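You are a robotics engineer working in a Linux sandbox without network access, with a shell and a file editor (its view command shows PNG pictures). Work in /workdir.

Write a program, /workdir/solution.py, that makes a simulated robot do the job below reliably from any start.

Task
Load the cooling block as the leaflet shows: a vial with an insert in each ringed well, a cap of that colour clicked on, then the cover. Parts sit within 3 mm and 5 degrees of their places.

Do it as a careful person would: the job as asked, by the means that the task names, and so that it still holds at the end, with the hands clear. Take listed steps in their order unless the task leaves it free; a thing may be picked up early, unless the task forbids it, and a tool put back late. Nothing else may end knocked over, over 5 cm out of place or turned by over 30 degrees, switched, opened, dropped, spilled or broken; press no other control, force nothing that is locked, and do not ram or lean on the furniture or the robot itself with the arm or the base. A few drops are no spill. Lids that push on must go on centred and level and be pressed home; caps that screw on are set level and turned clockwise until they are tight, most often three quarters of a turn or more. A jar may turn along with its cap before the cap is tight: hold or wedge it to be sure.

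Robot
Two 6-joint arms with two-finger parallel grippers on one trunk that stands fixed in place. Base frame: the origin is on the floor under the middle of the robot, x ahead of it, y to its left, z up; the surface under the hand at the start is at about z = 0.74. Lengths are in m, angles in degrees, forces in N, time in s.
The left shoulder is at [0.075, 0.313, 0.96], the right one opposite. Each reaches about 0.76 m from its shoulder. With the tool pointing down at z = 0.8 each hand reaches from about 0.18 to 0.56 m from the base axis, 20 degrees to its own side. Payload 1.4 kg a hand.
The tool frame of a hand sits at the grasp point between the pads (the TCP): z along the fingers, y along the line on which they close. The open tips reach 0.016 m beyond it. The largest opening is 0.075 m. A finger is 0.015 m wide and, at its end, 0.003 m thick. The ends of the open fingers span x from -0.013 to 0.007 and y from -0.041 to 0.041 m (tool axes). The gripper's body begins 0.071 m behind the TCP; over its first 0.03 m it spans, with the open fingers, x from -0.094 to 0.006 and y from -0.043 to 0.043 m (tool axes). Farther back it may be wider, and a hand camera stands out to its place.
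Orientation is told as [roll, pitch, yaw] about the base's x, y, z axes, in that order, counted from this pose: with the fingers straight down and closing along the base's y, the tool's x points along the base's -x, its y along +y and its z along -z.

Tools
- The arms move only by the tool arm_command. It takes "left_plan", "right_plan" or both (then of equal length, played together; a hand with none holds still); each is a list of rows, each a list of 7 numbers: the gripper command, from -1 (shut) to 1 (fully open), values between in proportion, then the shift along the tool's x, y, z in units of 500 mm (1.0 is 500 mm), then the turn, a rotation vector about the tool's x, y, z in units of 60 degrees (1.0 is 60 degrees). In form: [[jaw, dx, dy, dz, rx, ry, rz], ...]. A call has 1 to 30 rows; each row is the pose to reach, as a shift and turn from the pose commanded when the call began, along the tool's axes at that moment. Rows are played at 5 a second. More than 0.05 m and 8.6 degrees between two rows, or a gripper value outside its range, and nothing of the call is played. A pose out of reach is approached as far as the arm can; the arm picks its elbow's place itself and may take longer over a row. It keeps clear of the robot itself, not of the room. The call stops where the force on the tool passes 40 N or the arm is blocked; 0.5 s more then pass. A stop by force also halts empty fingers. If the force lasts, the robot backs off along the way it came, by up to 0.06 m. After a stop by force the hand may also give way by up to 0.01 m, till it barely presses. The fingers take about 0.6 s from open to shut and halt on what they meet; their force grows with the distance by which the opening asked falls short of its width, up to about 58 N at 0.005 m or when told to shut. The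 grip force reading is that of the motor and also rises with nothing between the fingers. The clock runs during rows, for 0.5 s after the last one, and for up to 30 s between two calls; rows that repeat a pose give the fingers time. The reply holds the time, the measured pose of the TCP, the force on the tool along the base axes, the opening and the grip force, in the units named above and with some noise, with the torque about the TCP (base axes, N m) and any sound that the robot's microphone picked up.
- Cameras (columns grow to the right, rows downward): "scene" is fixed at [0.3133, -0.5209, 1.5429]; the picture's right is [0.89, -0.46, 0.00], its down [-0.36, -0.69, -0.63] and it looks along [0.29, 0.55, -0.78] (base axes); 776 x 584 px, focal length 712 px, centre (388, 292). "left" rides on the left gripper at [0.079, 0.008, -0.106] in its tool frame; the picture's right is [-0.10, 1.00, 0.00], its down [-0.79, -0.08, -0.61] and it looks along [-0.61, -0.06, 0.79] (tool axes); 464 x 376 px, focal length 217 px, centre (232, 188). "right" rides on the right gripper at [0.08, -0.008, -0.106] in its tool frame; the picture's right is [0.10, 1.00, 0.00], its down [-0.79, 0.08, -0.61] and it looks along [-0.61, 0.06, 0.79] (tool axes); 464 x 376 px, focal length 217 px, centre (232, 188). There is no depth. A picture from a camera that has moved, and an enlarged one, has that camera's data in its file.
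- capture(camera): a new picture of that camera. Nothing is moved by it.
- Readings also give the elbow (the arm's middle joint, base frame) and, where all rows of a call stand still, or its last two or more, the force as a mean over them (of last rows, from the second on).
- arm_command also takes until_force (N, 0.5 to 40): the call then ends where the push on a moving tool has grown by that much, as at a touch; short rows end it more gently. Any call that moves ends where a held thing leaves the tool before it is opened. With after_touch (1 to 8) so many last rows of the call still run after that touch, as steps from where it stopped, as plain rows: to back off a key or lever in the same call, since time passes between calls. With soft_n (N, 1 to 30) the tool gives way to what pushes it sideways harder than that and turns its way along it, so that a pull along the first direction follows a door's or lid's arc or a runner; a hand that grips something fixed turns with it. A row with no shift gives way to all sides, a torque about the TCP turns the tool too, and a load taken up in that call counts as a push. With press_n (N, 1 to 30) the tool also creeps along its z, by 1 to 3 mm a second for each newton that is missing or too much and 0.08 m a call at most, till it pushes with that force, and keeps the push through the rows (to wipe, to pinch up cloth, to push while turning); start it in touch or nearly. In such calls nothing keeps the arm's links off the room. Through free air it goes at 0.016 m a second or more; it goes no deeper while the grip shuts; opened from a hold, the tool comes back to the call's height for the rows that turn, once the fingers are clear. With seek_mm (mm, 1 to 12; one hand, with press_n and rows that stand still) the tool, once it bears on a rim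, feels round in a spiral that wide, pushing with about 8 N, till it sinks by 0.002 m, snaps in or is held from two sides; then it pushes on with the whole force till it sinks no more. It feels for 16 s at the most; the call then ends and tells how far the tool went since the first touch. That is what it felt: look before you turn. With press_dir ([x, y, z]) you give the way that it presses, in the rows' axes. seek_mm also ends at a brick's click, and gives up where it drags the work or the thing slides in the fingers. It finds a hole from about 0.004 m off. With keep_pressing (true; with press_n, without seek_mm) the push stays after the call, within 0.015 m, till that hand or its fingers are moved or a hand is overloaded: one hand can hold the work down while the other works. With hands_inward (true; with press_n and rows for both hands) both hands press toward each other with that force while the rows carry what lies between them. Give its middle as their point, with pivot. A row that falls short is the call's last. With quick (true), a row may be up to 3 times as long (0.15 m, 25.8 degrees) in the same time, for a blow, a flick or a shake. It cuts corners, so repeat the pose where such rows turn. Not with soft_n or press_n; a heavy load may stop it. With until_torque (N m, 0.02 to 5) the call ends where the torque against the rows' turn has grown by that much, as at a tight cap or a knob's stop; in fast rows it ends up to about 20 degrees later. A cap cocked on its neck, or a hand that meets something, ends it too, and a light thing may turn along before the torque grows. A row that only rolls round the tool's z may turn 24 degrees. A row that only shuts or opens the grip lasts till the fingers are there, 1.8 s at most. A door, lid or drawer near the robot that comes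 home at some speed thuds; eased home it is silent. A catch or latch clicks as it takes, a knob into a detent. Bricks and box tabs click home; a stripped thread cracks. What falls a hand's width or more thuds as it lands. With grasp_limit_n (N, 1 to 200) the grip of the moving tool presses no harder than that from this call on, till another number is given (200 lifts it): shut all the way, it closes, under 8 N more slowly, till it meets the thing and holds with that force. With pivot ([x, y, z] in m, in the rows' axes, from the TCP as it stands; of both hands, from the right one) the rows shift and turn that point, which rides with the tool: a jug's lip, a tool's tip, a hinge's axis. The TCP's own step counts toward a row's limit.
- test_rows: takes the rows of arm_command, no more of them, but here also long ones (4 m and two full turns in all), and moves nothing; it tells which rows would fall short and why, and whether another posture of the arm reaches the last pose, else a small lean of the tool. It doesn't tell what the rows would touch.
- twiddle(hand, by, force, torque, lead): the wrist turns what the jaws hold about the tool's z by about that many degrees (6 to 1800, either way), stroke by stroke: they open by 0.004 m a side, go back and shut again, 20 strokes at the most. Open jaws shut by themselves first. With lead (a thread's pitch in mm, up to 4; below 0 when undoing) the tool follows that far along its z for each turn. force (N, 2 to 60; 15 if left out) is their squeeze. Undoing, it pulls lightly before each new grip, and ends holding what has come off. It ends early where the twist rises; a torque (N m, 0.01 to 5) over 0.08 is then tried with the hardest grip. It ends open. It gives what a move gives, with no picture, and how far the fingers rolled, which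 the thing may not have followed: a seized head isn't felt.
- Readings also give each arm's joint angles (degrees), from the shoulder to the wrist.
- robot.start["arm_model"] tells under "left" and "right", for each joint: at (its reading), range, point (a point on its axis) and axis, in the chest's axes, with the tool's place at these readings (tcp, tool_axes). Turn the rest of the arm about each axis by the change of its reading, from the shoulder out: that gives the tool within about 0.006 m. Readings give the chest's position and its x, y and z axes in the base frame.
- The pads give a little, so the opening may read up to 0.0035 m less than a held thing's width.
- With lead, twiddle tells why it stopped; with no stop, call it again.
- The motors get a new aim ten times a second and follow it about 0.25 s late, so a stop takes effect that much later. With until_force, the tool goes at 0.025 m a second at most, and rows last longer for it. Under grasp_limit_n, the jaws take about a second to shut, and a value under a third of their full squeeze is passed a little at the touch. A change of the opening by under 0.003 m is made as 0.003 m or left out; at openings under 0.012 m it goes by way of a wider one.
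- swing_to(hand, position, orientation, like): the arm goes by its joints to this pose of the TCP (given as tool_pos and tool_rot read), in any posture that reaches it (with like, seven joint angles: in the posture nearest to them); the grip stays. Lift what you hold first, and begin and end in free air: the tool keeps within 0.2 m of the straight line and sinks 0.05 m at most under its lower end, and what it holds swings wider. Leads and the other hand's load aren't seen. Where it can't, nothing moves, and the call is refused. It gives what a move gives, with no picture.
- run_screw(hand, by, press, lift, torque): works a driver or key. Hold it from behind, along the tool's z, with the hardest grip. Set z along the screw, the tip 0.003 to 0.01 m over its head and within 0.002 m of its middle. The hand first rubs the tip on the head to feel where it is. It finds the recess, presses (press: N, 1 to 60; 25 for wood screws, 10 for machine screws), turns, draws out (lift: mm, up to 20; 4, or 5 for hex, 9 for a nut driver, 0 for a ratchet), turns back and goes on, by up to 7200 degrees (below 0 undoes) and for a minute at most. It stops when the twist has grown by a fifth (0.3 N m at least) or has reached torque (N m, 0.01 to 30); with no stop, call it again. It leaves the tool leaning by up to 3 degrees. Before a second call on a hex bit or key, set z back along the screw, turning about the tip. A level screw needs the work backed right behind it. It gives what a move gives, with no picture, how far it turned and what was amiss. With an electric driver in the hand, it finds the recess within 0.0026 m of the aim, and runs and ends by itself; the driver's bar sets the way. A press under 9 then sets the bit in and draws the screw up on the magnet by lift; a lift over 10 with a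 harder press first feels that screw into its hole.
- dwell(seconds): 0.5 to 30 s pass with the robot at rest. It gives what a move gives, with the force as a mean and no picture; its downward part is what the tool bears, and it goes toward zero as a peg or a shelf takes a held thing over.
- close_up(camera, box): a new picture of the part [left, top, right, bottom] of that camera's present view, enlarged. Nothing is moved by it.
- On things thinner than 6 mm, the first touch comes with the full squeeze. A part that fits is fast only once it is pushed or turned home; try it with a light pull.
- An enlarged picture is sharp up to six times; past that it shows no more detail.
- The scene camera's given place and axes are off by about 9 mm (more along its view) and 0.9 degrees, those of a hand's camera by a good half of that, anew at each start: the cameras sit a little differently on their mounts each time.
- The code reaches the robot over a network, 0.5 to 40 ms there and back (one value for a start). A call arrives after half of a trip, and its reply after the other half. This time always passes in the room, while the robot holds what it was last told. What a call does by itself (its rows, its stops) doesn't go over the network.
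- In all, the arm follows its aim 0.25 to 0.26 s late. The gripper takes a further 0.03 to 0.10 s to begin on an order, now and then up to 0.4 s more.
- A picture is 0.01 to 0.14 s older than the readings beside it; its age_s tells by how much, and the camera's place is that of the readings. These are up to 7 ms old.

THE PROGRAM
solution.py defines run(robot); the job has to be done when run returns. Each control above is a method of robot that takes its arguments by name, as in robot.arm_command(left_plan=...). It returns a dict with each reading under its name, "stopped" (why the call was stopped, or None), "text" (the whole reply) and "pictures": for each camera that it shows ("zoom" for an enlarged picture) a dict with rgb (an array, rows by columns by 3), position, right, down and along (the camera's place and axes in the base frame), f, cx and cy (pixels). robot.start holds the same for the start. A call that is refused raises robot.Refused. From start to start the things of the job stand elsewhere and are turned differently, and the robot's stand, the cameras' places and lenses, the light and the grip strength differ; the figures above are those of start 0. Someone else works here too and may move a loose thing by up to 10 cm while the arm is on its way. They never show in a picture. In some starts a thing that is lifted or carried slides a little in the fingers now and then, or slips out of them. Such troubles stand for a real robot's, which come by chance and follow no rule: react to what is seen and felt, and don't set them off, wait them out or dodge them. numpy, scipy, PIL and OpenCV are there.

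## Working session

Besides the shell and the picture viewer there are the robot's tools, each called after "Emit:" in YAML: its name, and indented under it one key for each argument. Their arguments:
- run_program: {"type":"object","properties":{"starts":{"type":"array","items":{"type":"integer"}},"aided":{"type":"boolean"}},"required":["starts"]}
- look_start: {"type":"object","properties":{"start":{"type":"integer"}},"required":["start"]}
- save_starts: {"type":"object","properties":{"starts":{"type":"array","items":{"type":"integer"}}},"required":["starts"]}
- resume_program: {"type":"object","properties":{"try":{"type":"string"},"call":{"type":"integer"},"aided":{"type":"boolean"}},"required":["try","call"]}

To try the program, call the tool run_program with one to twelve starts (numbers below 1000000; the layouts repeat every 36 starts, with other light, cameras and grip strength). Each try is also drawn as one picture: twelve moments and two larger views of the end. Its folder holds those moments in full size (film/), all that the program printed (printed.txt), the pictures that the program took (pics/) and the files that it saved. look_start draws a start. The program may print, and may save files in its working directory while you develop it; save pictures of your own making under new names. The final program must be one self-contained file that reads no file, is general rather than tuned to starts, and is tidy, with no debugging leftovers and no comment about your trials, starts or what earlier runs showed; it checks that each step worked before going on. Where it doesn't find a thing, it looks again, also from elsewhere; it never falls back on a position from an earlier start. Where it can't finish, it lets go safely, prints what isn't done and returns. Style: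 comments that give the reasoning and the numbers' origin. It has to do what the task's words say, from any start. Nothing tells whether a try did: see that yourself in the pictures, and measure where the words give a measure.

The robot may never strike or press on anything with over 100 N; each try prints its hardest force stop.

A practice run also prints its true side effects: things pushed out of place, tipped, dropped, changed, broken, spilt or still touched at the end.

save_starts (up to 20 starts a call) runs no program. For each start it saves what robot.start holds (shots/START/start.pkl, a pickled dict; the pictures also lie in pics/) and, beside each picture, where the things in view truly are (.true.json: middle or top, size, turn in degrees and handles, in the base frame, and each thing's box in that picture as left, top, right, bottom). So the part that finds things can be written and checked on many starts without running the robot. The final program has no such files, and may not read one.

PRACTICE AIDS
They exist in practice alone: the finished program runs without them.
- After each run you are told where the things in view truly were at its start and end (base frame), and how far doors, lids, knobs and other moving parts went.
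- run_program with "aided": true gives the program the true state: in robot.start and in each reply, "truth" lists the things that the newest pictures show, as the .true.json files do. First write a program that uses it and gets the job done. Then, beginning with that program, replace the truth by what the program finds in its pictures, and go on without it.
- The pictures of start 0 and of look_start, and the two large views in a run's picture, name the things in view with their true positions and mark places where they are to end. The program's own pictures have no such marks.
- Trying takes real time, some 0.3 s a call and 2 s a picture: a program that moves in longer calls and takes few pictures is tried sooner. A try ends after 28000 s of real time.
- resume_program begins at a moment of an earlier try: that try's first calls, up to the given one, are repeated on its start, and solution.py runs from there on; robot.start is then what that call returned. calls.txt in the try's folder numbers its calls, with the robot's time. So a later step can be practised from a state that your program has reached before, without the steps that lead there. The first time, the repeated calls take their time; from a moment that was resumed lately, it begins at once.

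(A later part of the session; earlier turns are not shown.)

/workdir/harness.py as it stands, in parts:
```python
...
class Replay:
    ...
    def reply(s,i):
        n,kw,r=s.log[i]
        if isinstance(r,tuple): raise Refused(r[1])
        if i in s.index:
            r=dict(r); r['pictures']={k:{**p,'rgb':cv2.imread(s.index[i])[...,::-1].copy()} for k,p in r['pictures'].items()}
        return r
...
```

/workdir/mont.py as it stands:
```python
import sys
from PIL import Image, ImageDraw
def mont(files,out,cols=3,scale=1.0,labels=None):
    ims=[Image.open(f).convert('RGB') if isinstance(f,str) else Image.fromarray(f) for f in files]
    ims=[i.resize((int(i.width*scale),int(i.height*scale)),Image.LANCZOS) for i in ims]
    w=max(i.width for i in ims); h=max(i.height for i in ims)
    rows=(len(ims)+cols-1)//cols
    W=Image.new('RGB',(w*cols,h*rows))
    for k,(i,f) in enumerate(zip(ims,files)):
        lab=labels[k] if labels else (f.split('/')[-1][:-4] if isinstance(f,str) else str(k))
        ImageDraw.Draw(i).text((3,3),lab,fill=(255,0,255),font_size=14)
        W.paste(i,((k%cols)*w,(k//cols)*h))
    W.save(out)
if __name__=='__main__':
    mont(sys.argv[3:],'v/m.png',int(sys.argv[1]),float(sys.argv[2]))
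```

```bash
cd /workdir && cat src/k_job.py; cat dev.py
```

```text
# ---------------------------------------------------------------- the job

ATTEMPTS = 8  # at each step


def pale_in_mouth(view, vial):
    """How pale it is just inside a vial's mouth, where the rim of an insert would be."""
    rim = 3.3 * MM * circle(36)
    rim = rim[rim @ (view.eye - vial.top) < 0]  # its far side isn't hidden by the glass
    points = vial.top + rim[:, None] - np.linspace(0, 3 * MM, 7)[:, None] * UP
    return np.median(sample(view.rgb, view.project(points)).min(2).max(1))


class Job(Lookout):
    """The left hand loads the small parts and the right one the cover, while the other hand's camera watches."""

    def __init__(self, robot):
        super().__init__(robot)
        self.last_seen = None  # where a part went missing or was put down
        self.tried = []  # the tool's poses for the grasps of the present step

    # -- taking and putting down

    def hide_nearer(self, view, part):
        for other in self.bench.parts:
            if other.kind is not COVER and norm(other.middle - view.eye) < norm(part.middle - view.eye) - 12 * MM:
                view.hide(apply(other.T, other.hull()), 0.5 * MM)

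    def lose(self, part, why):
        self.last_seen = part.middle
        if part in self.bench.parts:
            self.bench.parts.remove(part)
        raise Trouble(why)

    def look_at(self, arm, grasp, near):
        """Finds a part again from the hand above it, and tells whether the grasp still suits it."""
        part, kind = grasp.part, grasp.part.kind
        view = self.look(arm, part.middle, 0.11 if kind is COVER else 0.07)
        anchored = kind is not COVER and self.anchor(arm, view, part.middle)
        self.hide_nearer(view, part)
        first = Part(kind, part.T, self.bench)
        height = 2.5 * MM if near and not anchored else 0.5 * MM  # only from near does its size tell its distance
        fit = part.refit(view, height)
        self.log("look", part.kind.name, anchored, fit.share, fit.visible, difference(fit.T, first.T) * 1000)
        if kind is not COVER and not near:  # from near, the fingers or a rail may hide what tells its ends apart
            turned = first.reversed().refit(view, height)
            self.log("reversed", turned.evidence - fit.evidence)
            fit = turned if turned.evidence > fit.evidence + 10 else fit
        if fit.share < 0.55:
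            if kind is not COVER and not anchored and self.bench.ground(first.middle) > TABLE_Z:
                self.forget_board()
            self.lose(part, "it isn't where it was")
        part.T = fit.T
        if kind is not COVER:  # it rests where it did, so a change of height is the arm's error
            lift = (first.middle[2] - part.middle[2]) * UP
            part.T = shifted(part.T, lift)
            arm.trust(view, shifted(view.camera, lift))
        return part.axis @ first.axis > 0 and grasp.gap() > -1.5 * MM

    def pick(self, arm, grasp):
        """Takes a part, unless a closer look shows that it needs another grasp; tells whether it did."""
        part, kind = grasp.part, grasp.part.kind
        self.log("== pick", kind.name, "az", azimuth_of(grasp.tool) / DEG, "lean", lean_of(grasp.tool) / DEG, grasp.opening,
                 grasp.pad * 1000, "gap", grasp.gap() * 1000, "cost", grasp.cost)
        self.tried.append(grasp.tool)
        self.make_room(arm, grasp.tool)
        arm.opening = grasp.opening
        arm.travel(grasp.tool)
        if not self.look_at(arm, grasp, near=False):
            return False
        hover = arm.above(grasp.tool, max(part.top[2], part.prism().top) + 5 * MM)
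        arm.move(shifted(hover, (arm.tool[2, 3] - hover[2, 3]) * UP), hover, step=8 * MM)
        if not self.look_at(arm, grasp, near=True):
            return False
        arm.settle(shifted(grasp.tool, (hover[2, 3] - grasp.tool[2, 3]) * UP), 1.5 * MM, 4 * MM)
        arm.move(grasp.tool, step=6 * MM, touching=True)
        if arm.tool[2, 3] > grasp.tool[2, 3] + 5 * MM:
            self.lose(part, "the fingers met something on the way down")
        arm.settle(grasp.tool, 1.2 * MM, 1.0 * MM, tries=2)
        self.log("at grasp", difference(grasp.tool, arm.tool) * 1000)
        # The grip on anything as thin as an insert ignores the limit, so it is eased by asking for less.
        arm.set_jaws(grasp.width - (2.7 if grasp.width < 8 * MM else 4.5) * MM, 6, grasp_limit_n=kind.force)
        self.log("grip", arm.width * 1000)
        if not arm.gripping or arm.width > grasp.width + 2 * MM:
            self.lose(part, "the jaws didn't close on it")
        arm.held, arm.grip, arm.snapped = part, grasp.grip_at(arm.tool), False
        self.bench.parts.remove(part)
        arm.move(shifted(arm.tool, 22 * MM * UP), step=3 * MM, touching=True)  # slowly out of its hole
        return True

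    def let_go(self, arm):
        part, arm.held = arm.held, None
        self.last_seen = apply(arm.tool @ arm.grip, part.kind.length / 2 * UP)
        arm.set_jaws(max(arm.width, 2 * part.kind.radius) + 10 * MM)
        arm.move(shifted(arm.tool, 30 * MM * UP), step=6 * MM)

    def spots(self, arm):
        """Places on the free mat between the robot and the block."""
        side = np.sign(arm.shoulder[1])
        return [np.array([x, self.bench.block[1, 3] + side * y, TABLE_Z]) for x, y in ((0.33, 0.12), (0.29, 0.08), (0.31, -0.02))]

    def set_down(self, arm):
        """Puts the held part on the mat, so that it can be taken in a better way."""
        T = way_down(arm, arm.held, arm.grip, lean_of(arm.tool), self.spots(arm))
        if T is None:
            raise Trouble("there is no place to put it down")
        self.log("set down", T[:3, 3] * 1000, "az", azimuth_of(T) / DEG, "lean", lean_of(T) / DEG, (T @ arm.grip)[:3, 2])
        self.make_room(arm, T)
        arm.travel(T)
        arm.move(shifted(T, 8 * MM * UP), step=8 * MM)
        arm.touch_down(T)
        self.log("down", difference(arm.tool, T) * 1000)
        self.let_go(arm)

    def plan(self, arm, parts, mouth, host):
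        """The cheapest grasp on any of these parts, and whether the part can go straight from it into its place."""
        def way(grasp, stage):
            if stage < 2:
                return way_in(arm, grasp.part, grasp.grip, mouth, host, strain=stage)
            return way_down(arm, grasp.part, grasp.grip, lean_of(grasp.tool), self.spots(arm), worst=stage - 2)

        grasps = [grasp for part in parts for grasp in grasps_for(arm, part)]
        for grasp in grasps if self.tried else ():  # what has failed once isn't simply tried again
            changes = [difference(T, grasp.tool) for T in self.tried]
            grasp.cost += 2 * sum(norm(change[:3]) < 15 * MM and norm(change[3:]) < 15 * DEG for change in changes)
        grasps.sort(key=lambda grasp: grasp.cost)
        best, least = None, np.inf
        for stage, extra in enumerate((0, 4, 10, 16, 22)):
            for grasp in grasps:
                if grasp.cost + extra >= least:
                    break
                if way(grasp, stage) is not None and arm.reaches(grasp.tool):
                    best, least = (grasp, stage < 2), grasp.cost + extra
        if not best:
            self.lose(parts[0], "there is no way to take it")
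        return best

    def fetch(self, arm, kind, mouth, host):
        """Takes a part so that it can go into its place; one that lies badly for that goes by way of the mat."""
        for _ in range(6):
            parts, self.last_seen = self.find(kind, self.last_seen), None
            grasp, direct = self.plan(arm, parts, mouth, host)
            if self.pick(arm, grasp):
                if direct:
                    return
                self.set_down(arm)
        raise Trouble("it couldn't be taken the right way up")

    # -- putting in

    def measure(self, arm, mouth, host):
        """Finds the held part, and the vial that it goes to, from both hands."""
        part = arm.held
        if not arm.gripping:
            raise Trouble("it has left the hand")
        part.T = arm.tool @ arm.grip
        apart = norm(part.at(0) - mouth)
        views = self.look_both(arm, (mouth + part.at(part.kind.grip_height / 2)) / 2 - 5 * MM * UP,
                               0.11 if part.kind is COVER else 0.047 + apart / 2)
        part.T = arm.tool @ arm.grip
        for view in views:
            self.hide_nearer(view, part)
        unhidden = [view.hidden for view in views]
        for view in views if part.kind is INSERT else ():  # the vial's rim would pass for its foot
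            view.hide(apply(host.T, host.kind.surface(2 * MM)), 1 * MM)
        fit = part.fit_held(views, arm.tool)
        self.log("held", fit.shares, fit.visible, difference(inverse(arm.tool) @ fit.T, arm.grip) * 1000)
        if part.kind is not COVER and part.at(0)[2] > mouth[2] + 10 * MM:  # both its ends are in sight
            turned = part.reversed().fit_held(views, arm.tool)
            self.log("reversed", turned.evidence - fit.evidence)
            fit = turned if turned.evidence > fit.evidence + 20 else fit
        # Among the cover's many edges, four points in ten find one by chance; it must do better than that in each view.
        if fit.share < 0.45 or (part.kind is COVER and fit.shares.min() < 0.5):
            raise Trouble("it doesn't show in the hand as it should")
        part.T, arm.grip = fit.T, inverse(arm.tool) @ fit.T
        if not part.upright:
            raise Trouble("it isn't upright in the hand")
        if host and part.at(0)[2] > mouth[2] - 2 * MM:  # a vial has some play in its well
            for view, hidden in zip(views, unhidden):
                view.hidden = hidden | view.shadow(apply(part.T, part.hull()))
            freedom = motions(np.eye(3), [0.3 * MM, 0.3 * MM, 0], [1 * DEG, 1 * DEG, 0])
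            host.T = host.squared(host.at(0))
            fit = fit_outline(host, host.T, views, freedom, host.at(9 * MM), 2 * MM)
            self.log("vial", fit.shares, fit.visible, difference(fit.T, host.T) * 1000)
            if fit.share < 0.35:
                raise Trouble("the vial doesn't show in its well")
            host.T = fit.T

    def tool_to_put(self, arm, foot):
        return arm.held.squared(foot) @ inverse(arm.grip)

    def guide(self, arm, mouth, host):
        """Brings the held part's foot past the rim of its place.

        The arm comes to rest about 0.7 mm off however often it is corrected, which is more than the
        parts' play. So it tries: aimed 6 mm past the rim it presses with a few newtons at most, and
        the pictures tell whether the part went in.
        """
        part = arm.held
        for k in range(30):
            self.measure(arm, mouth, host)
            mouth = host.top if host else mouth
            low, high = np.array(part.rim_heights()) - mouth[2]
            off = norm(flat(part.at(0) - mouth))
            self.log("error", (part.at(0) - mouth) * 1000, "turn", difference(part.T, part.squared(mouth))[3:] / DEG, arm.force)
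            if high < -2.5 * MM and off < 3.5 * MM:
                self.log("in after", k)
                return mouth
            over, touch, inside = (self.tool_to_put(arm, mouth + z * MM * UP) for z in (3, 1, -6))
            if low < 0.5 * MM:
                arm.move(shifted(arm.tool, (3 * MM - low) * UP), over, step=2 * MM)
            if off < 2.2 * MM and low < 7 * MM:
                arm.move(touch, inside, step=1.5 * MM, touching=True)
            elif low > 7 * MM:  # a large correction is checked before the way down
                arm.move(shifted(over, (low - 3 * MM) * UP), *[over] * (off < 8 * MM), step=6 * MM)
            elif low >= 0.5 * MM:
                arm.move(over, step=3 * MM)
        raise Trouble("it doesn't go in")

    def press_home(self, arm, host):
        """Pushes the held cap on, a little harder each time, till it is heard or seen to snap."""
        q, point = arm.q, arm.held.top
        for force in (6, 12, 16, 19, 22, 25, 28):
            arm.push(q, point, [force - 2, force])
            self.log("push", force, arm.snapped, arm.force)
            if arm.snapped:
                break
        else:
            self.measure(arm, host.top, host)
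            arm.snapped = arm.held.at(0)[2] < host.top[2] - 7.4 * MM  # a loose cap stops at 7 mm
        arm.push(arm.q, point, [force / 2, 0])
        if not arm.snapped:
            raise Trouble("it didn't snap on")

    def deliver(self, arm, mouth, host):
        part = arm.held
        arm.rise()
        self.watch(self.other(arm))
        ways = (way_in(arm, part, arm.grip, mouth, host, strain) for strain in range(3))
        T = next((T for T in ways if T is not None), None)
        if T is None:
            raise Trouble("as it is held it can't be put in")
        self.log("way in: az", azimuth_of(T) / DEG, "lean", lean_of(T) / DEG)
        arm.travel(T)
        mouth = self.guide(arm, mouth, host)
        home = self.tool_to_put(arm, mouth - depth_for(part, arm.tool, arm.grip) * UP)
        if part.kind in CAPS.values():
            self.press_home(arm, host)
        elif part.kind is COVER:
            arm.touch_down(home)
        else:
            arm.move(home, step=3 * MM, touching=True)
        self.log("down", ((arm.tool @ arm.grip)[:3, 3] - mouth) * 1000, arm.force)
        self.let_go(arm)

    # -- checking

    def place_of(self, kind, colour):
        """The middle of the rim that a part goes past, and the vial whose rim that is."""
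        if kind is COVER:
            return self.bench.block[:3, 3], None
        if kind is VIAL:
            return apply(self.bench.block, WELLS[self.bench.rings[colour]]), None
        return self.loaded[colour][0].top, self.loaded[colour][0]

    def confirm(self, arm, kind, colour):
        """Looks whether a part sits in its place, and notes it if so."""
        bench = self.bench
        mouth, host = self.place_of(kind, colour)
        if kind is COVER:
            part = Cover(shifted(bench.block, -kind.depth * UP), bench)
        else:  # a vial stands on its well's floor, an insert on its vial's; a cap's skirt reaches down over the neck
            sunk = {VIAL: mouth[2] - HOLE_FLOOR_Z, INSERT: 42.5 * MM}.get(kind, kind.depth)
            well = apply(bench.block, WELLS[bench.rings[colour]])
            part = Part(kind, axis_frame(UP, flat(well) + (mouth[2] - sunk) * UP), bench)
        views = self.look_both(arm, part.at(kind.length - 20 * MM), 0.08 if kind is COVER else 0.048)
        if kind is INSERT:
            self.log("insert shows", pale_in_mouth(views[0], host))
            seen = pale_in_mouth(views[0], host) > 95  # amber glass gives about 35 of 255, an insert about 190
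        else:
            sign = part.knob() if kind is COVER else part  # the cover's own edges are too faint to be sure of
            for view in views:
                self.hide_nearer(view, sign)
            fit = sign.fit(views, 0.5, 0.7 * MM)
            off = difference(fit.T, sign.T)
            self.log("placed", fit.shares, fit.visible, off * 1000)
            if kind is VIAL:
                self.log("empty shows", pale_in_mouth(views[0], Part(kind, fit.T, bench)))
            # A vial's play lets it lean by 2 degrees, which moves its cap by 1.5 mm.
            seen = fit.share > 0.55 and norm(off[:2]) < 3 * MM and abs(off[2]) < 2 * MM and norm(off[3:]) < 4 * DEG
            if seen and kind in CAPS.values() and not arm.snapped:  # it only lies on the vial: it must be taken again
                bench.parts = [other for other in bench.parts if other.kind is not kind] + [Part(kind, fit.T, bench)]
                return False
        if seen:
            bench.parts = [other for other in bench.parts if other.kind is not kind or norm(other.middle - part.middle) > 10 * MM]
            bench.parts.append(part)
            self.loaded.setdefault(colour, []).append(part)
            self.last_seen = None
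        return seen

    def recover(self, arm, kind, colour, put_down):
        """Brings the hand into free air after a mishap; tells whether the part has got to its place even so."""
        if arm.held and (arm.snapped or not arm.gripping):
            self.let_go(arm)
        elif not arm.held:
            arm.set_jaws(max(arm.width + 4 * MM, 2 * kind.radius + 6 * MM))
        arm.rise()
        self.follow_block(self.other(arm))
        if arm.held:
            if put_down:
                self.set_down(arm)
            return False
        mouth = self.place_of(kind, colour)[0]
        arm.travel(pose(leaning(bearing(mouth - arm.shoulder), 35 * DEG), mouth))
        return self.confirm(arm, kind, colour)

    def complete(self, name, kind, colour=None):
        """One step of the leaflet, tried till it shows as done."""
        arm = self.right if kind is COVER else self.left
        arm.snapped, self.tried = False, []
        for attempt in range(ATTEMPTS):
            try:
                if attempt and self.recover(arm, kind, colour, put_down=attempt % 2 == 0):
                    return
                if not arm.held:
                    self.fetch(arm, kind, *self.place_of(kind, colour))
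                self.deliver(arm, *self.place_of(kind, colour))
                if self.confirm(arm, kind, colour):
                    return
                print(f"{name}: it doesn't show in its place")
            except (Trouble, self.robot.Refused) as trouble:
                print(f"{name}: {trouble}")
                self.log("TROUBLE", name, trouble)
        raise Trouble(f"{ATTEMPTS} attempts failed")

    def prepare(self):
        for attempt in range(3):
            try:
                self.get_bearings()
                break
            except (Trouble, self.robot.Refused) as trouble:
                print(f"measuring: {trouble}")
        else:
            raise Trouble("the block couldn't be measured")
        self.survey_for_cover(self.beside_block(0, -0.2))
        self.watch(self.right)

    def finish(self):
        """Puts down what a hand still holds, and takes both hands away."""
        for arm in (self.right, self.left):
            for step in ([self.set_down] if arm.held else []) + [self.park]:
                try:
                    step(arm)
                except (Trouble, self.robot.Refused) as trouble:
                    print(f"clearing the {arm.side} hand: {trouble}")

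    def steps(self):
        """The leaflet's order: all vials, all inserts, all caps, the cover. The well farthest from the left hand comes first."""
        colours = ("yellow", "green", "red")
        return ([(f"the vial in the {colour} well", VIAL, colour) for colour in colours] +
                [(f"the insert in the {colour} well", INSERT, colour) for colour in colours] +
                [(f"the {colour} cap", CAPS[colour], colour) for colour in colours] + [("the cover", COVER, None)])


def run(robot):
    job = Job(robot)
    to_do = job.steps()
    try:
        job.prepare()
        while to_do:
            job.complete(*to_do[0])
            to_do.pop(0)
    except (Trouble, robot.Refused) as trouble:
        print(f"Stopped: {trouble}. Not done: {'; '.join(step[0] for step in to_do)}.")
    job.finish()
    if not to_do:
        print("The block is loaded and covered.")
"""dev wrapper: logging, overlays, checkpoints"""
import traceback,time,os,re,pickle,copyreg,builtins
import numpy as np,cv2
import core,harness,viz
np.set_printoptions(precision=2,suppress=True,linewidth=200)
KINDS={k.name:k for k in [*core.STOCK,core.COVER,core.KNOB]}
def kind(n): return KINDS[n]
copyreg.pickle(core.Kind,lambda k:(kind,(k.name,)))
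def fmt(a):
    if isinstance(a,(float,np.floating)): return f'{a:.3g}' if abs(a)<1 else f'{a:.1f}'
    return re.sub(r'np.float\d+\(([-\d.e]+)\)',lambda m:f'{float(m.group(1)):.3g}',str(a))
def hook(robot,out='.'):
    f=open(out+'/log.txt','w')
    def log(self,*a): print(f'[{getattr(robot,"n",0)}]',*map(fmt,a),file=f,flush=True)
    core.Lookout.log=log
    if not hasattr(core,'_fo'): core._fo=core.fit_outline; core._cf=core.Cover.fit
    os.makedirs(out+'/fits',exist_ok=True); cnt=[0]
    def show(shape,fit,views):
        ims=[viz.draw(v,[(shape.outline(fit.T,v)[0],(0,255,255))],1.5) for v in views]; cnt[0]+=1
        cv2.imwrite(f'{out}/fits/{getattr(robot,"n",0):04d}_{cnt[0]:03d}.jpg',np.hstack(ims)[...,::-1],[cv2.IMWRITE_JPEG_QUALITY,80])
    def fit_outline(shape,T,views,*a,**k):
        fit=core._fo(shape,T,views,*a,**k)
        if len(views)<=2 and not isinstance(shape,(core.Board,core.Cover)): show(shape,fit,views)
        return fit
    def cfit(self,views,*a,**k):
        fit=core._cf(self,views,*a,**k); show(self,fit,views); return fit
    core.fit_outline=fit_outline; core.Cover.fit=cfit
    return f
def bind(job,r):
    job.robot=job.left.robot=job.right.robot=r
def dump(job,r,k):
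    bind(job,None); pickle.dump((job,k),open(f'ck_{k}_{r.n}.pkl','wb')); bind(job,r)
def run(robot,ck=None,steps=None,then=None):
    r=harness.Logged(robot); f=hook(r); data=record(r); t0=time.time(); job=None
    try:
        if ck:
            job,k0=pickle.load(open(ck,'rb')); bind(job,r); r.n=int(ck.split('_')[-1][:-4])
        else:
            job=core.Job(r); job.prepare(); k0=0
        if then: then(job,r)
        for k,step in enumerate(job.steps()):
            if k<k0 or (steps is not None and k not in steps): continue
            dump(job,r,k); job.log('#### step',k,step[0],round(time.time()-t0)); job.complete(*step)
        print('done',r.n,round(time.time()-t0))
    except Exception: print(traceback.format_exc()[-500:]); traceback.print_exc(file=f)
    finally:
        try:
            if job: job.finish()
        except Exception: print(traceback.format_exc()[-300:])
        r.save(); f.close(); pickle.dump(data,open('fits.pkl','wb'))

# ---- a data set of fits, for tuning offline
import copy
def record(robot):
    data=[]; depth=[0]
    if not hasattr(core,'_orig'): core._orig={(c,n):c.__dict__[n] for c,n in ((core.Part,'fit'),(core.Part,'fit_held'),(core.Cover,'fit_held'),(core.View,'__init__'))}
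    def init(self,*a): core._orig[core.View,'__init__'](self,*a); self.call=(robot.n,a[2] if len(a)>2 else 1.0)
    core.View.__init__=init
    def wrap(cls,name,f):
        def g(self,views,*a,**k):
            import sys
            who=sys._getframe(1).f_code.co_name
            before=copy.copy(self); before.bench=copy.copy(self.bench); before.bench.parts=[]; before.bench.board=copy.copy(self.bench.board)
            vs=[(v.call,v.camera.copy(),np.packbits(v.hidden>0)) for v in views]
            depth[0]+=1
            try: fit=f(self,views,*a,**k)
            finally: depth[0]-=1
            if not depth[0] and who in ('look_at','measure','confirm'): data.append(dict(n=robot.n,who=who,name=name,part=before,views=vs,a=a,k=k,fit=fit))
            return fit
        setattr(cls,name,g)
    for (c,n),f in core._orig.items():
        if c is not core.View: wrap(c,n,f)
    wrap(core.Cover,'fit',core.Cover.fit)
    return data
def views_of(replay,item):
    vs=[]
    for call,cam,hid in item['views']:
        call,cast=call if isinstance(call,tuple) else (call,1.0)
        v=core.View(replay.reply(call-1)['pictures']['zoom'],cam,cast); v.hidden=np.unpackbits(hid)[:v.hidden.size].reshape(v.hidden.shape); vs.append(v)
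    return vs

# ---- faked troubles
def fake_run(robot,plans):
    """plans: list of dicts step -> fake; chosen by a counter file so that a batch tries them all"""
    import zlib
    key=zlib.crc32(robot.start['pictures']['left']['rgb'].tobytes())
    for k in range(1000):
        try: os.close(os.open(f'/workdir/v/fake_{k}',os.O_CREAT|os.O_EXCL)); break
        except FileExistsError: pass
    plan=plans[k%len(plans)]; print('fakes',k,plan)
    complete,travel=core.Job.complete,core.Arm.travel; state=dict(k=-1,drop=None)
    def comp(self,name,kind,colour=None):
        state['k']+=1; what=plan.get(state['k']); b=self.bench
        if what:
            self.log('FAKE',what)
            if what[0]=='drop': state['drop']=what[1]
            else:
                x=np.array([what[1],what[2],0,0,0,what[3]*core.DEG])
                if what[0]=='board':
                    plate=b.board.prisms()[0]; c=b.board.T[:3,3].copy()
                    for p in b.parts:
                        if plate.beside(p.middle)<0: p.T=core.nudged(p.T,x,c)
                    b.board.T=core.nudged(b.board.T,x,c)
                elif what[0]=='block':
                    c=b.block[:3,3].copy()
                    for p in sum(self.loaded.values(),[]): p.T=core.nudged(p.T,x,c)
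                    b.block=core.nudged(b.block,x,c)
                else:
                    for p in self.loose(kind): p.T=core.nudged(p.T,x)
        return complete(self,name,kind,colour)
    def trav(self,T):
        if self.held and state['drop'] is not None:
            share,state['drop']=state['drop'],None
            travel(self,core.nudged(self.tool,core.difference(T,self.tool)*share))
            o=self.opening; self.set_jaws(o+0.012); self.set_jaws(o)
            self.aim,self.aim_known=self.read,False
            raise core.Trouble('FAKE: the held thing left the tool')
        travel(self,T)
    core.Job.complete,core.Arm.travel=comp,trav
    try: run(robot)
    finally: core.Job.complete,core.Arm.travel=complete,travel
```

```bash
cd /workdir && ls runs | tail -20 && grep -n "FAKE\|TROUBLE\|####\|== pick\|cover\|Trace\|line " runs/029_start196/log.txt | tail -40 | cut -c1-220; tail -30 runs/029_start196/log.txt | cut -c1-200
```

```text
026_start163
026_start174
026_start176
026_start179
026_start180
026_start181
026_start184
026_start190
026_start191
026_start192
026_start193
026_start209
027_start209
028_start209
029_start194
029_start195
029_start196
029_start197
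029_start198
029_start200
5:[62] #### step 0 the vial in the yellow well 29
7:[71] == pick vial az -24.2 lean 36.0 0.0247 [ 1.  0. 13.] gap 12.1 cost 0.667
39:[114] #### step 1 the vial in the green well 93
40:[114] FAKE ('board', 0.05, -0.08, 10)
41:[114] == pick vial az -24.6 lean 32.0 0.0247 [ 1.  0. 13.] gap 10.8 cost 0.333
45:[118] TROUBLE the vial in the green well it isn't where it was
50:[143] == pick vial az -19.6 lean 32.0 0.0247 [ 1.  0. 13.] gap 13.9 cost 0.333
76:[177] #### step 2 the vial in the red well 159
77:[177] == pick vial az -14.8 lean 28.0 0.0247 [ 1.  0. 13.] gap 16.9 cost 0
103:[214] #### step 3 the insert in the yellow well 195
104:[214] == pick insert az -25.6 lean 36.0 0.0179 [ 1.  0. 13.] gap 22.2 cost 0.667
125:[240] #### step 4 the insert in the green well 217
126:[240] == pick insert az -15.5 lean 36.0 0.0179 [ 1.  0. 13.] gap 22.2 cost 0.667
147:[268] #### step 5 the insert in the red well 242
148:[268] == pick insert az -20.7 lean 28.0 0.0179 [ 1.  0. 13.] gap 26.2 cost 0
172:[296] #### step 6 the yellow cap 265
173:[296] == pick yellow cap az -16.0 lean 32.0 0.0256 [ 1.  0. 13.] gap 4.2 cost 0.623
197:[327] #### step 7 the green cap 295
198:[327] FAKE ('block', 0.03, 0.06, 8)
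199:[327] == pick green cap az -21.9 lean 32.0 0.0256 [ 1.  0. 13.] gap 3.9 cost 0.972
210:[341] TROUBLE the green cap the block isn't where it was
231:[373] #### step 8 the red cap 340
232:[373] == pick red cap az -27.2 lean 28.0 0.0256 [ 1.  0. 13.] gap 5.4 cost 0
257:[403] #### step 9 the cover 369
258:[403] FAKE ('part', -0.05, -0.07, 20)
259:[403] == pick cover az -43.9 lean 28.0 0.0276 [ 1.  0. 13.] gap 162.9 cost 0.667
260:[406] look cover False 0.444 [495] [  2.42   5.44   0.43   1.43 -14.01 -28.6 ]
261:[406] TROUBLE the cover it isn't where it was
263:[417] TROUBLE the cover the right arm can't reach [ 0.45 -0.33  0.95]
265:[423] TROUBLE the cover the right arm can't reach [ 0.45 -0.33  0.95]
267:[429] TROUBLE the cover the right arm can't reach [ 0.45 -0.33  0.95]
269:[435] TROUBLE the cover the right arm can't reach [ 0.45 -0.33  0.95]
271:[441] TROUBLE the cover the right arm can't reach [ 0.45 -0.33  0.95]
273:[447] TROUBLE the cover the right arm can't reach [ 0.45 -0.33  0.95]
275:[453] TROUBLE the cover the right arm can't reach [ 0.45 -0.33  0.95]
276:Traceback (most recent call last):
277:  File "/workdir/dev.py", line 43, in run
278:    dump(job,r,k); job.log('#### step',k,step[0],round(time.time()-t0)); job.complete(*step)
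280:  File "/workdir/dev.py", line 110, in comp
282:  File "/workdir/core.py", line 2141, in complete
[399] down [-0.32  0.35 -7.55] [-0.3  0.4  1.8]
[403] placed [0.96 0.97] [105 104] [0.34 0.15 0.22 5.12 1.46 0.  ]
[403] #### step 9 the cover 369
[403] FAKE ('part', -0.05, -0.07, 20)
[403] == pick cover az -43.9 lean 28.0 0.0276 [ 1.  0. 13.] gap 162.9 cost 0.667
[406] look cover False 0.444 [495] [  2.42   5.44   0.43   1.43 -14.01 -28.6 ]
[406] TROUBLE the cover it isn't where it was
[417] placed [0.02 0.15] [106 106] [ 1.1   1.09 -0.94  6.35 -4.16  0.  ]
[417] TROUBLE the cover the right arm can't reach [ 0.45 -0.33  0.95]
[423] placed [0.03 0.15] [106 106] [-1.21 -1.21  1.49  0.86  0.63  0.  ]
[423] TROUBLE the cover the right arm can't reach [ 0.45 -0.33  0.95]
[429] placed [0.02 0.1 ] [106 106] [ 0.18  1.82 -0.6   2.85 -1.7  -0.  ]
[429] TROUBLE the cover the right arm can't reach [ 0.45 -0.33  0.95]
[435] placed [0.08 0.18] [106 106] [ 0.34  1.75 -0.86  3.22  0.75 -0.  ]
[435] TROUBLE the cover the right arm can't reach [ 0.45 -0.33  0.95]
[441] placed [0.02 0.15] [106 106] [ 0.28  0.14  0.75 -3.88  7.56  0.  ]
[441] TROUBLE the cover the right arm can't reach [ 0.45 -0.33  0.95]
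[447] placed [0.02 0.13] [106 106] [ 1.32  0.65 -0.9   1.88 -2.62 -0.  ]
[447] TROUBLE the cover the right arm can't reach [ 0.45 -0.33  0.95]
[453] placed [0.04 0.18] [106 106] [ 0.12 -1.61  1.18 -7.13 -1.1  -0.  ]
[453] TROUBLE the cover the right arm can't reach [ 0.45 -0.33  0.95]
Traceback (most recent call last):
  File "/workdir/dev.py", line 43, in run
    dump(job,r,k); job.log('#### step',k,step[0],round(time.time()-t0)); job.complete(*step)
                                                                         ~~~~~~~~~~~~^^^^^^^
  File "/workdir/dev.py", line 110, in comp
    return complete(self,name,kind,colour)
  File "/workdir/core.py", line 2141, in complete
    raise Trouble(f"{ATTEMPTS} attempts failed")
core.Trouble: 8 attempts failed
```

```bash
cd /workdir && grep -n "FAKE\|TROUBLE\|####\|== pick\|survey\|Trace\|line " runs/029_start195/log.txt | tail -32 | cut -c1-260; echo; grep -n "FAKE\|TROUBLE\|####\|== pick\|survey\|Trace\|line " runs/029_start200/log.txt | tail -32 | cut -c1-260
```

```text
88:[196] == pick insert az -24.2 lean 28.0 0.0179 [ 1.  0. 13.] gap 21.1 cost 0
109:[221] #### step 4 the insert in the green well 202
110:[221] == pick insert az -13.6 lean 28.0 0.0179 [ 1.  0. 13.] gap 26.5 cost 0
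131:[247] #### step 5 the insert in the red well 222
132:[247] == pick insert az -19.0 lean 28.0 0.0179 [ 1.  0. 13.] gap 25.9 cost 0
153:[273] #### step 6 the yellow cap 244
154:[273] FAKE ('drop', 0.5)
155:[273] == pick yellow cap az -14.7 lean 28.0 0.0256 [ 1.  0. 13.] gap 4.8 cost 0
164:[290] TROUBLE the yellow cap FAKE: the held thing left the tool
166:[308] survey [0.48 0.08 0.74] True [('red cap', 1, [0.458, 0.105, 0.752]), ('yellow cap', -1, [0.481, 0.03, 0.744]), ('green cap', 1, [0.459, 0.15, 0.752])]
167:[308] == pick yellow cap az -82.6 lean 45.0 0.0256 [ 3.5  0.  13. ] gap 2.3 cost 5.4
175:[338] survey [0.29 0.03 0.74] False [('red cap', 1, [0.458, 0.105, 0.752]), ('yellow cap', 0, [0.299, 0.027, 0.748]), ('green cap', 1, [0.459, 0.15, 0.752])]
176:[338] == pick yellow cap az -143.7 lean 28.0 0.0256 [ 1.  0. 13.] gap 10.0 cost 1.6
179:[341] == pick yellow cap az 35.8 lean 28.0 0.0256 [ 1.  0. 13.] gap 10.0 cost 1.4
182:[346] TROUBLE the yellow cap the left arm was stopped: row 10 (row 10: the arm would meet the robot's body; short by 0.004 m and 0.0 degrees)
184:[359] == pick yellow cap az 35.2 lean 28.0 0.0256 [ 1.  0. 13.] gap 10.0 cost 3.4
187:[365] TROUBLE the yellow cap the left arm was stopped: row 10 (row 10: the arm would meet the robot's body; short by 0.003 m and 0.0 degrees)
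189:[378] == pick yellow cap az 17.3 lean 28.0 0.0327 [ 1.  0. 13.] gap 10.0 cost 4.4
192:[384] TROUBLE the yellow cap the left arm was stopped: row 9 (row 9: the arm would meet the robot's body; short by 0.005 m and 0.0 degrees)
194:[397] == pick yellow cap az 35.2 lean 28.0 0.0256 [ 1.  0. 13.] gap 10.0 cost 5.4
198:[408] TROUBLE the yellow cap the fingers met something on the way down
199:[410] TROUBLE the yellow cap the left arm was stopped: row 7 (row 7: the arm would meet the robot's body; short by 0.009 m and 0.0 degrees)
200:[412] TROUBLE the yellow cap the left arm was stopped: row 3 (row 3: the arm would meet the robot's body; short by 0.007 m and 0.0 degrees)
202:[436] survey [0.3  0.02 0.74] False [('red cap', 1, [0.458, 0.105, 0.752]), ('yellow cap', 0, [0.3, 0.026, 0.748]), ('green cap', 1, [0.459, 0.15, 0.752])]
203:[436] == pick yellow cap az -143.7 lean 45.0 0.0256 [ 1.  0. 13.] gap 8.6 cost 3.0
206:[439] == pick yellow cap az 18.4 lean 28.0 0.0327 [ 1.  0. 13.] gap 10.2 cost 6.4
209:[444] TROUBLE the yellow cap the left arm was stopped: row 9 (row 9: the arm would meet the robot's body; short by 0.004 m and 0.0 degrees)
210:Traceback (most recent call last):
211:  File "/workdir/dev.py", line 43, in run
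212:    dump(job,r,k); job.log('#### step',k,step[0],round(time.time()-t0)); job.complete(*step)
214:  File "/workdir/dev.py", line 110, in comp
216:  File "/workdir/core.py", line 2141, in complete

210:[415] == pick vial az -40.2 lean 28.0 0.0247 [ 1.  0. 13.] gap 67.5 cost 0
230:[448] #### step 3 the insert in the yellow well 409
231:[448] FAKE ('drop', 0.0)
232:[448] == pick insert az -13.3 lean 36.0 0.0179 [ 1.  0. 13.] gap 26.2 cost 0.667
241:[462] TROUBLE the insert in the yellow well FAKE: the held thing left the tool
245:[469] TROUBLE the insert in the yellow well it doesn't show in the hand as it should
248:[491] survey [0.33 0.08 0.74] False [('insert', 1, [0.545, 0.095, 0.769]), ('insert', 1, [0.545, 0.14, 0.769]), ('insert', 1, [0.183, 0.002, 0.76]), ('red cap', 1, [0.505, 0.096, 0.753]), ('yellow cap', 1, [0.506, 0.185, 0.753]), ('green cap', 1, [0.505, 0
249:[491] == pick insert az -22.9 lean 36.0 0.0179 [ 1.  0. 13.] gap 20.8 cost 0.667
270:[523] #### step 4 the insert in the green well 462
271:[523] == pick insert az -18.2 lean 36.0 0.0179 [ 1.  0. 13.] gap 25.8 cost 0.667
292:[548] #### step 5 the insert in the red well 481
293:[548] == pick insert az -117.5 lean 28.0 0.0179 [ 1.  0. 13.] gap 91.1 cost 0.833
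294:[550] TROUBLE the insert in the red well the left arm was stopped: row 16 (row 16: the arm would meet the robot's body; short by 0.015 m and 4.0 degrees)
296:[558] == pick insert az -137.5 lean 28.0 0.0179 [ 1.  0. 13.] gap 91.2 cost 1.2
297:[559] TROUBLE the insert in the red well the left arm was stopped: row 24 (row 24: the arm would meet the robot's body; short by 0.02 m and 6.0 degrees)
299:[567] == pick insert az -97.5 lean 36.0 0.0179 [ 1.  0. 13.] gap 90.2 cost 1.2
300:[568] TROUBLE the insert in the red well the left arm was stopped: row 16 (row 16: the arm would meet the robot's body; short by 0.017 m and 3.0 degrees)
302:[576] == pick insert az -157.5 lean 28.0 0.0179 [ 1.  0. 13.] gap 91.3 cost 1.5
303:[579] TROUBLE the insert in the red well the left arm was stopped: row 28 (row 28: the arm would meet the robot's body; short by 0.017 m and 6.0 degrees)
305:[591] == pick insert az -127.5 lean 40.0 0.0179 [ 1.  0. 13.] gap 89.8 cost 2.0
306:[592] TROUBLE the insert in the red well the left arm was stopped: row 20 (row 20: the arm would meet the robot's body; short by 0.018 m and 5.0 degrees)
308:[600] == pick insert az -87.5 lean 48.0 0.0179 [ 1.  0. 13.] gap 89.4 cost 2.0
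309:[601] TROUBLE the insert in the red well the left arm was stopped: row 16 (row 16: the arm would meet the robot's body; short by 0.022 m and 4.0 degrees)
311:[609] == pick insert az -147.5 lean 40.0 0.0179 [ 1.  0. 13.] gap 89.9 cost 2.3
312:[610] TROUBLE the insert in the red well the left arm was stopped: row 24 (row 24: the arm would meet the robot's body; short by 0.017 m and 6.0 degrees)
314:[618] == pick insert az -107.5 lean 48.0 0.0179 [ 1.  0. 13.] gap 89.3 cost 2.3
315:[619] TROUBLE the insert in the red well the left arm was stopped: row 16 (row 16: the arm would meet the robot's body; short by 0.019 m and 4.0 degrees)
316:Traceback (most recent call last):
317:  File "/workdir/dev.py", line 43, in run
318:    dump(job,r,k); job.log('#### step',k,step[0],round(time.time()-t0)); job.complete(*step)
320:  File "/workdir/dev.py", line 110, in comp
322:  File "/workdir/core.py", line 2141, in complete
```

```bash
cd /workdir && grep -n "FAKE\|TROUBLE\|####\|== pick\|survey" runs/029_start194/log.txt | cut -c1-120 | sed -n 1,45p; ls runs/029_start194/pics | wc -l; cat sf.py; cat rp.py; cat t24.py
```

```text
5:[57] #### step 0 the vial in the yellow well 25
6:[66] survey [0.49 0.14 0.74] True [('vial', 1, [0.534, 0.106, 0.77]), ('vial', 1, [0.539, 0.151, 0.769]), ('vial', 1, 
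7:[66] == pick vial az -22.2 lean 28.0 0.0247 [ 1.  0. 13.] gap 15.0 cost 0
35:[103] #### step 1 the vial in the green well 79
36:[103] FAKE ('drop', 0.0)
37:[103] == pick vial az -17.3 lean 28.0 0.0247 [ 1.  0. 13.] gap 16.1 cost 0
46:[118] TROUBLE the vial in the green well FAKE: the held thing left the tool
49:[136] survey [0.54 0.15 0.74] True [('vial', 1, [0.543, 0.196, 0.77]), ('insert', 1, [0.49, 0.111, 0.769]), ('insert'
50:[136] == pick vial az -12.2 lean 28.0 0.0247 [ 1.  0. 13.] gap 17.6 cost 0
74:[166] #### step 2 the vial in the red well 147
75:[176] survey [0.49 0.14 0.74] True [('vial', 0, [0.521, 0.153, 0.768]), ('insert', 1, [0.489, 0.11, 0.769]), ('insert
76:[176] == pick vial az -9.2 lean 35.0 0.0247 [ 1.  0. 13.] gap 6.2 cost 0.725
86:[205] survey [0.29 0.02 0.74] False [('vial', 1, [0.298, 0.021, 0.761]), ('insert', 1, [0.489, 0.11, 0.769]), ('inser
87:[205] == pick vial az -49.5 lean 28.0 0.0247 [ 1.  0. 13.] gap 66.1 cost 0
107:[238] #### step 3 the insert in the yellow well 211
108:[238] == pick insert az -23.9 lean 28.0 0.0179 [ 1.  0. 13.] gap 21.7 cost 0
129:[264] #### step 4 the insert in the green well 233
130:[264] FAKE ('drop', 0.9)
131:[264] == pick insert az -12.8 lean 28.0 0.0179 [ 1.  0. 13.] gap 27.6 cost 0
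140:[280] TROUBLE the insert in the green well FAKE: the held thing left the tool
142:[302] survey [ 0.46 -0.06  0.74] False [('insert', 1, [0.494, 0.155, 0.768]), ('red cap', 1, [0.458, 0.096, 0.752]),
143:[302] == pick insert az -18.5 lean 28.0 0.0179 [ 1.  0. 13.] gap 22.8 cost 0
164:[330] #### step 5 the insert in the red well 280
165:[340] survey [0.49 0.14 0.74] True [('red cap', 1, [0.459, 0.096, 0.752]), ('yellow cap', 1, [0.461, 0.204, 0.752]),
166:[351] survey [0.42 0.07 0.74] True [('red cap', 1, [0.461, 0.096, 0.752]), ('yellow cap', 1, [0.462, 0.204, 0.752]),
167:[360] survey [0.42 0.22 0.74] True [('red cap', 1, [0.458, 0.097, 0.753]), ('yellow cap', 1, [0.459, 0.205, 0.753]),
168:[369] survey [ 0.52 -0.04  0.74] False [('red cap', 1, [0.458, 0.097, 0.753]), ('yellow cap', 1, [0.459, 0.205, 0.75
169:[378] survey [0.53 0.24 0.74] True [('red cap', 1, [0.458, 0.097, 0.752]), ('yellow cap', 1, [0.459, 0.206, 0.753]),
170:[387] survey [0.29 0.08 0.74] False [('red cap', 1, [0.458, 0.097, 0.752]), ('yellow cap', 1, [0.459, 0.206, 0.753])
171:[402] survey [ 0.31 -0.14  0.74] False [('red cap', 1, [0.458, 0.097, 0.752]), ('yellow cap', 1, [0.459, 0.206, 0.75
172:[411] survey [0.29 0.3  0.74] False [('red cap', 1, [0.458, 0.097, 0.752]), ('yellow cap', 1, [0.459, 0.206, 0.753])
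173:[411] TROUBLE the insert in the red well no insert was found
175:[430] survey [0.49 0.14 0.74] True [('red cap', 1, [0.459, 0.096, 0.752]), ('yellow cap', 1, [0.46, 0.204, 0.752]), 
176:[441] survey [0.42 0.07 0.74] True [('insert', 0, [0.549, -0.065, 0.744]), ('red cap', 1, [0.461, 0.096, 0.752]), ('
177:[441] TROUBLE the insert in the red well there is no way to take it
179:[462] survey [ 0.55 -0.07  0.74] False [('red cap', 1, [0.461, 0.096, 0.752]), ('yellow cap', 1, [0.462, 0.204, 0.75
180:[471] survey [0.49 0.14 0.74] True [('red cap', 1, [0.459, 0.096, 0.752]), ('yellow cap', 1, [0.46, 0.205, 0.752]), 
181:[480] survey [0.42 0.07 0.74] True [('red cap', 1, [0.461, 0.096, 0.752]), ('yellow cap', 1, [0.462, 0.204, 0.752]),
182:[489] survey [0.42 0.22 0.74] True [('red cap', 1, [0.458, 0.096, 0.752]), ('yellow cap', 1, [0.458, 0.204, 0.753]),
183:[498] survey [ 0.52 -0.04  0.74] False [('red cap', 1, [0.458, 0.096, 0.752]), ('yellow cap', 1, [0.458, 0.204, 0.75
184:[507] survey [0.53 0.24 0.74] True [('red cap', 1, [0.457, 0.097, 0.752]), ('yellow cap', 1, [0.459, 0.206, 0.753]),
185:[516] survey [0.29 0.08 0.74] False [('red cap', 1, [0.457, 0.097, 0.752]), ('yellow cap', 1, [0.459, 0.206, 0.753])
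186:[531] survey [ 0.31 -0.14  0.74] False [('red cap', 1, [0.457, 0.097, 0.752]), ('yellow cap', 1, [0.459, 0.206, 0.75
187:[540] survey [0.29 0.3  0.74] False [('red cap', 1, [0.457, 0.097, 0.752]), ('yellow cap', 1, [0.459, 0.206, 0.753])
188:[540] TROUBLE the insert in the red well no insert was found
670
import sys,glob
from mont import mont
d=sys.argv[1]; fs=[]
for n in sys.argv[2].split(','):
    g=sorted(glob.glob(f'{d}/fits/{int(n.split(":")[0]):04d}_*.jpg')); fs+=[g[int(n.split(':')[1])]] if ':' in n else g[:1]
mont(fs,'v/m.png',int(sys.argv[3]) if len(sys.argv)>3 else 1,float(sys.argv[4]) if len(sys.argv)>4 else 1)
"""replay a run offline from a checkpoint: python rp.py RUN CK_STEP n_steps ; dumps registration inputs"""
import sys,glob,pickle,os,copy
import numpy as np
import core,dev,harness
def load(d,k):
    ck=glob.glob(f'{d}/ck_{k}_*.pkl')[0]; job,k0=pickle.load(open(ck,'rb'))
    r=harness.Replay(d); r.n=int(ck.split('_')[-1][:-4]); dev.bind(job,r); return job,r
if __name__=='__main__':
    d=sys.argv[1]; out=[]
    reg=core.register
    for k in map(int,sys.argv[2].split(',')):
        job,r=load(d,k)
        def register(view,block,skip=(),slack=0.004):
            c=reg(view,block,skip,slack)
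            v=copy.copy(view); v.light=None
            out.append((r.n,v,block,dict(job.bench.rings),slack,c)); return c
        core.register=register
        try: job.complete(*job.steps()[k])
        except Exception as e: print(k,r.n,repr(e))
    pickle.dump(out,open('v/regs.pkl','wb')); print(len(out))
"""replay a step and capture the arguments of Bench.search; show masks"""
import sys,numpy as np,core,rp,cv2,copy,pickle
from core import *
np.set_printoptions(precision=3,suppress=True,linewidth=200)
job,r=rp.load(sys.argv[1],int(sys.argv[2])); want=sys.argv[3]
orig=Bench.search
class Done(Exception): pass
def search(self,kind,views,middle,half,count):
    if kind.name==want:
        ims=[]
        for v in views:
            m=part_mask(v,kind,middle); im=v.rgb.copy(); im2=im.copy(); im2[m>0]=(255,0,255); ims.append(np.vstack([im,im2]))
        cv2.imwrite('v/m.png',np.hstack(ims)[...,::-1])
        f=Part.fit
        def fit(s,*a,**k):
            x=f(s,*a,**k); print('  fit',s.middle,s.axis[2].round(1),x.shares,x.visible,x.evidence); return x
        Part.fit=fit
        out=orig(self,kind,views,middle,half,count); print([p.middle for p in out]); raise Done
    return orig(self,kind,views,middle,half,count)
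Bench.search=search
try: job.complete(*job.steps()[int(sys.argv[2])])
except Done: pass
```

```bash
cd /workdir && cat > t39.py <<'E'
"""show the zoom pictures taken in a range of calls: python t39.py RUN from to cols"""
import sys,numpy as np,cv2,harness
def pics(d,a,b):
    r=harness.Replay(d); out=[]
    for n in range(a,b):
        try: rep=r.reply(n)
        except Exception as e: continue
        if isinstance(rep,dict) and 'zoom' in rep.get('pictures',{}): out.append(rep['pictures']['zoom']['rgb'])
    return out
if __name__=='__main__':
    ims=[]
    for spec in sys.argv[2:]:
        d,a,b=spec.split(':'); ims+=pics(d,int(a),int(b))
    c=int(sys.argv[1]); ims+=[0*ims[0]]*(-len(ims)%c)
    cv2.imwrite('v/m.png',np.vstack([np.hstack(ims[i:i+c]) for i in range(0,len(ims),c)])[...,::-1]); print(len(ims))
E
cat harness.py; grep -n "FAKE\|TROUBLE\|####\|== pick\|survey" runs/029_start198/log.txt | cut -c1-130 | sed -n 1,30p; python t39.py 3 runs/029_start194:280:302
```

```text
"""dev only: logs calls, so that a try can be replayed offline"""
import pickle,time,zlib,cv2,numpy as np
def pack(r):
    if not isinstance(r,dict) or not r.get('pictures'): return r
    r=dict(r); r['pictures']={k:{**p,'rgb':None} for k,p in r['pictures'].items()}; return r
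class Logged:
    def __init__(s,robot):
        s._r=robot; s.Refused=robot.Refused; s.start=robot.start; s.log=[]; s.n=0
    def __getattr__(s,name):
        def call(**kw):
            s.n+=1
            try: r=getattr(s._r,name)(**kw)
            except s.Refused as e:
                s.log.append((name,kw,('refused',str(e)))); raise
            s.log.append((name,kw,pack(r))); return r
        return call
    def save(s,extra=None): pickle.dump((s.start,s.log,extra),open('calls.pkl','wb'))
class Refused(Exception): pass
class Replay:
    Refused=Refused
    def __init__(s,d):
        import glob
        s.d=d; s.start,s.log,s.extra=pickle.load(open(d+'/calls.pkl','rb')); s.n=0
        s.files=[f for f in sorted(glob.glob(d+'/pics/*.png'),key=lambda f:int(f.split('/')[-1].split('_')[0])) if not f.split('/')[-1].startswith('000_')]
        s.files=s.files[len(s.files)-sum(len(r.get('pictures') or {}) for _,_,r in s.log if isinstance(r,dict)):]
        k=0; s.index={}
        for i,(n,kw,r) in enumerate(s.log):
            if isinstance(r,dict) and r.get('pictures'): s.index[i]=s.files[k]; k+=1
    def reply(s,i):
        n,kw,r=s.log[i]
        if isinstance(r,tuple): raise Refused(r[1])
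        if i in s.index:
            r=dict(r); r['pictures']={k:{**p,'rgb':cv2.imread(s.index[i])[...,::-1].copy()} for k,p in r['pictures'].items()}
        return r
    def __getattr__(s,name):
        def call(**kw):
            if s.n>=len(s.log) or s.log[s.n][0]!=name: raise EOFError(f'replay diverged at {s.n}: {name}')
            s.n+=1; return s.reply(s.n-1)
        return call
5:[61] #### step 0 the vial in the yellow well 26
6:[70] survey [0.54 0.15 0.74] True [('vial', 1, [0.57, 0.1, 0.77]), ('vial', 1, [0.57, 0.19, 0.77]), ('vial', 1, [0.57, 0.145, 0.
7:[70] == pick vial az -21.4 lean 36.0 0.0247 [ 1.  0. 13.] gap 11.5 cost 0.667
31:[102] #### step 1 the vial in the green well 82
32:[102] == pick vial az -12.2 lean 32.0 0.0247 [ 1.  0. 13.] gap 13.6 cost 0.333
52:[130] #### step 2 the vial in the red well 116
53:[130] == pick vial az -16.9 lean 28.0 0.0247 [ 1.  0. 13.] gap 15.1 cost 0
73:[156] #### step 3 the insert in the yellow well 143
74:[156] FAKE ('drop', 0.5)
75:[156] == pick insert az -23.2 lean 36.0 0.0179 [ 1.  0. 13.] gap 20.3 cost 0.667
84:[174] TROUBLE the insert in the yellow well FAKE: the held thing left the tool
86:[194] survey [0.54 0.03 0.74] False [('insert', 1, [0.526, 0.19, 0.769]), ('insert', 1, [0.526, 0.145, 0.769]), ('red cap', 1, 
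87:[194] == pick insert az -13.2 lean 36.0 0.0179 [ 1.  0. 13.] gap 25.9 cost 0.667
108:[223] #### step 4 the insert in the green well 194
109:[223] == pick insert az -18.3 lean 36.0 0.0179 [ 1.  0. 13.] gap 26.6 cost 0.667
133:[251] #### step 5 the insert in the red well 215
134:[261] survey [0.54 0.15 0.74] True [('red cap', 1, [0.481, 0.077, 0.752]), ('yellow cap', 1, [0.486, 0.189, 0.753]), ('green c
135:[272] survey [0.47 0.08 0.74] True [('red cap', 1, [0.482, 0.078, 0.753]), ('yellow cap', 1, [0.488, 0.19, 0.753]), ('green ca
136:[281] survey [0.47 0.23 0.74] True [('red cap', 1, [0.479, 0.076, 0.753]), ('yellow cap', 1, [0.485, 0.188, 0.753]), ('green c
137:[290] survey [ 0.57 -0.03  0.74] False [('red cap', 1, [0.479, 0.076, 0.753]), ('yellow cap', 1, [0.485, 0.188, 0.753]), ('gre
138:[299] survey [0.58 0.25 0.74] False [('red cap', 1, [0.479, 0.076, 0.753]), ('yellow cap', 1, [0.485, 0.188, 0.753]), ('green 
139:[308] survey [0.34 0.09 0.74] False [('red cap', 1, [0.479, 0.076, 0.753]), ('yellow cap', 1, [0.485, 0.188, 0.753]), ('green 
140:[321] survey [ 0.36 -0.13  0.74] False [('insert', -0, [0.497, -0.267, 0.743]), ('red cap', 1, [0.479, 0.076, 0.753]), ('yello
141:[321] TROUBLE the insert in the red well there is no way to take it
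143:[342] survey [0.54 0.15 0.74] True [('red cap', 1, [0.481, 0.077, 0.753]), ('yellow cap', 1, [0.486, 0.188, 0.753]), ('green c
144:[353] survey [0.47 0.08 0.74] True [('red cap', 1, [0.482, 0.078, 0.753]), ('yellow cap', 1, [0.488, 0.19, 0.753]), ('green ca
145:[362] survey [0.47 0.23 0.74] True [('red cap', 1, [0.48, 0.076, 0.753]), ('yellow cap', 1, [0.485, 0.188, 0.753]), ('green ca
146:[371] survey [ 0.57 -0.03  0.74] False [('red cap', 1, [0.48, 0.076, 0.753]), ('yellow cap', 1, [0.485, 0.188, 0.753]), ('gree
147:[380] survey [0.58 0.25 0.74] False [('red cap', 1, [0.48, 0.076, 0.753]), ('yellow cap', 1, [0.485, 0.188, 0.753]), ('green c
148:[389] survey [0.34 0.09 0.74] False [('red cap', 1, [0.48, 0.076, 0.753]), ('yellow cap', 1, [0.485, 0.188, 0.753]), ('green c
6
```

```bash
cd /workdir && python t39.py 3 runs/029_start194:293:302 runs/029_start198:185:194 runs/029_start200:482:491
```

```text
9
```

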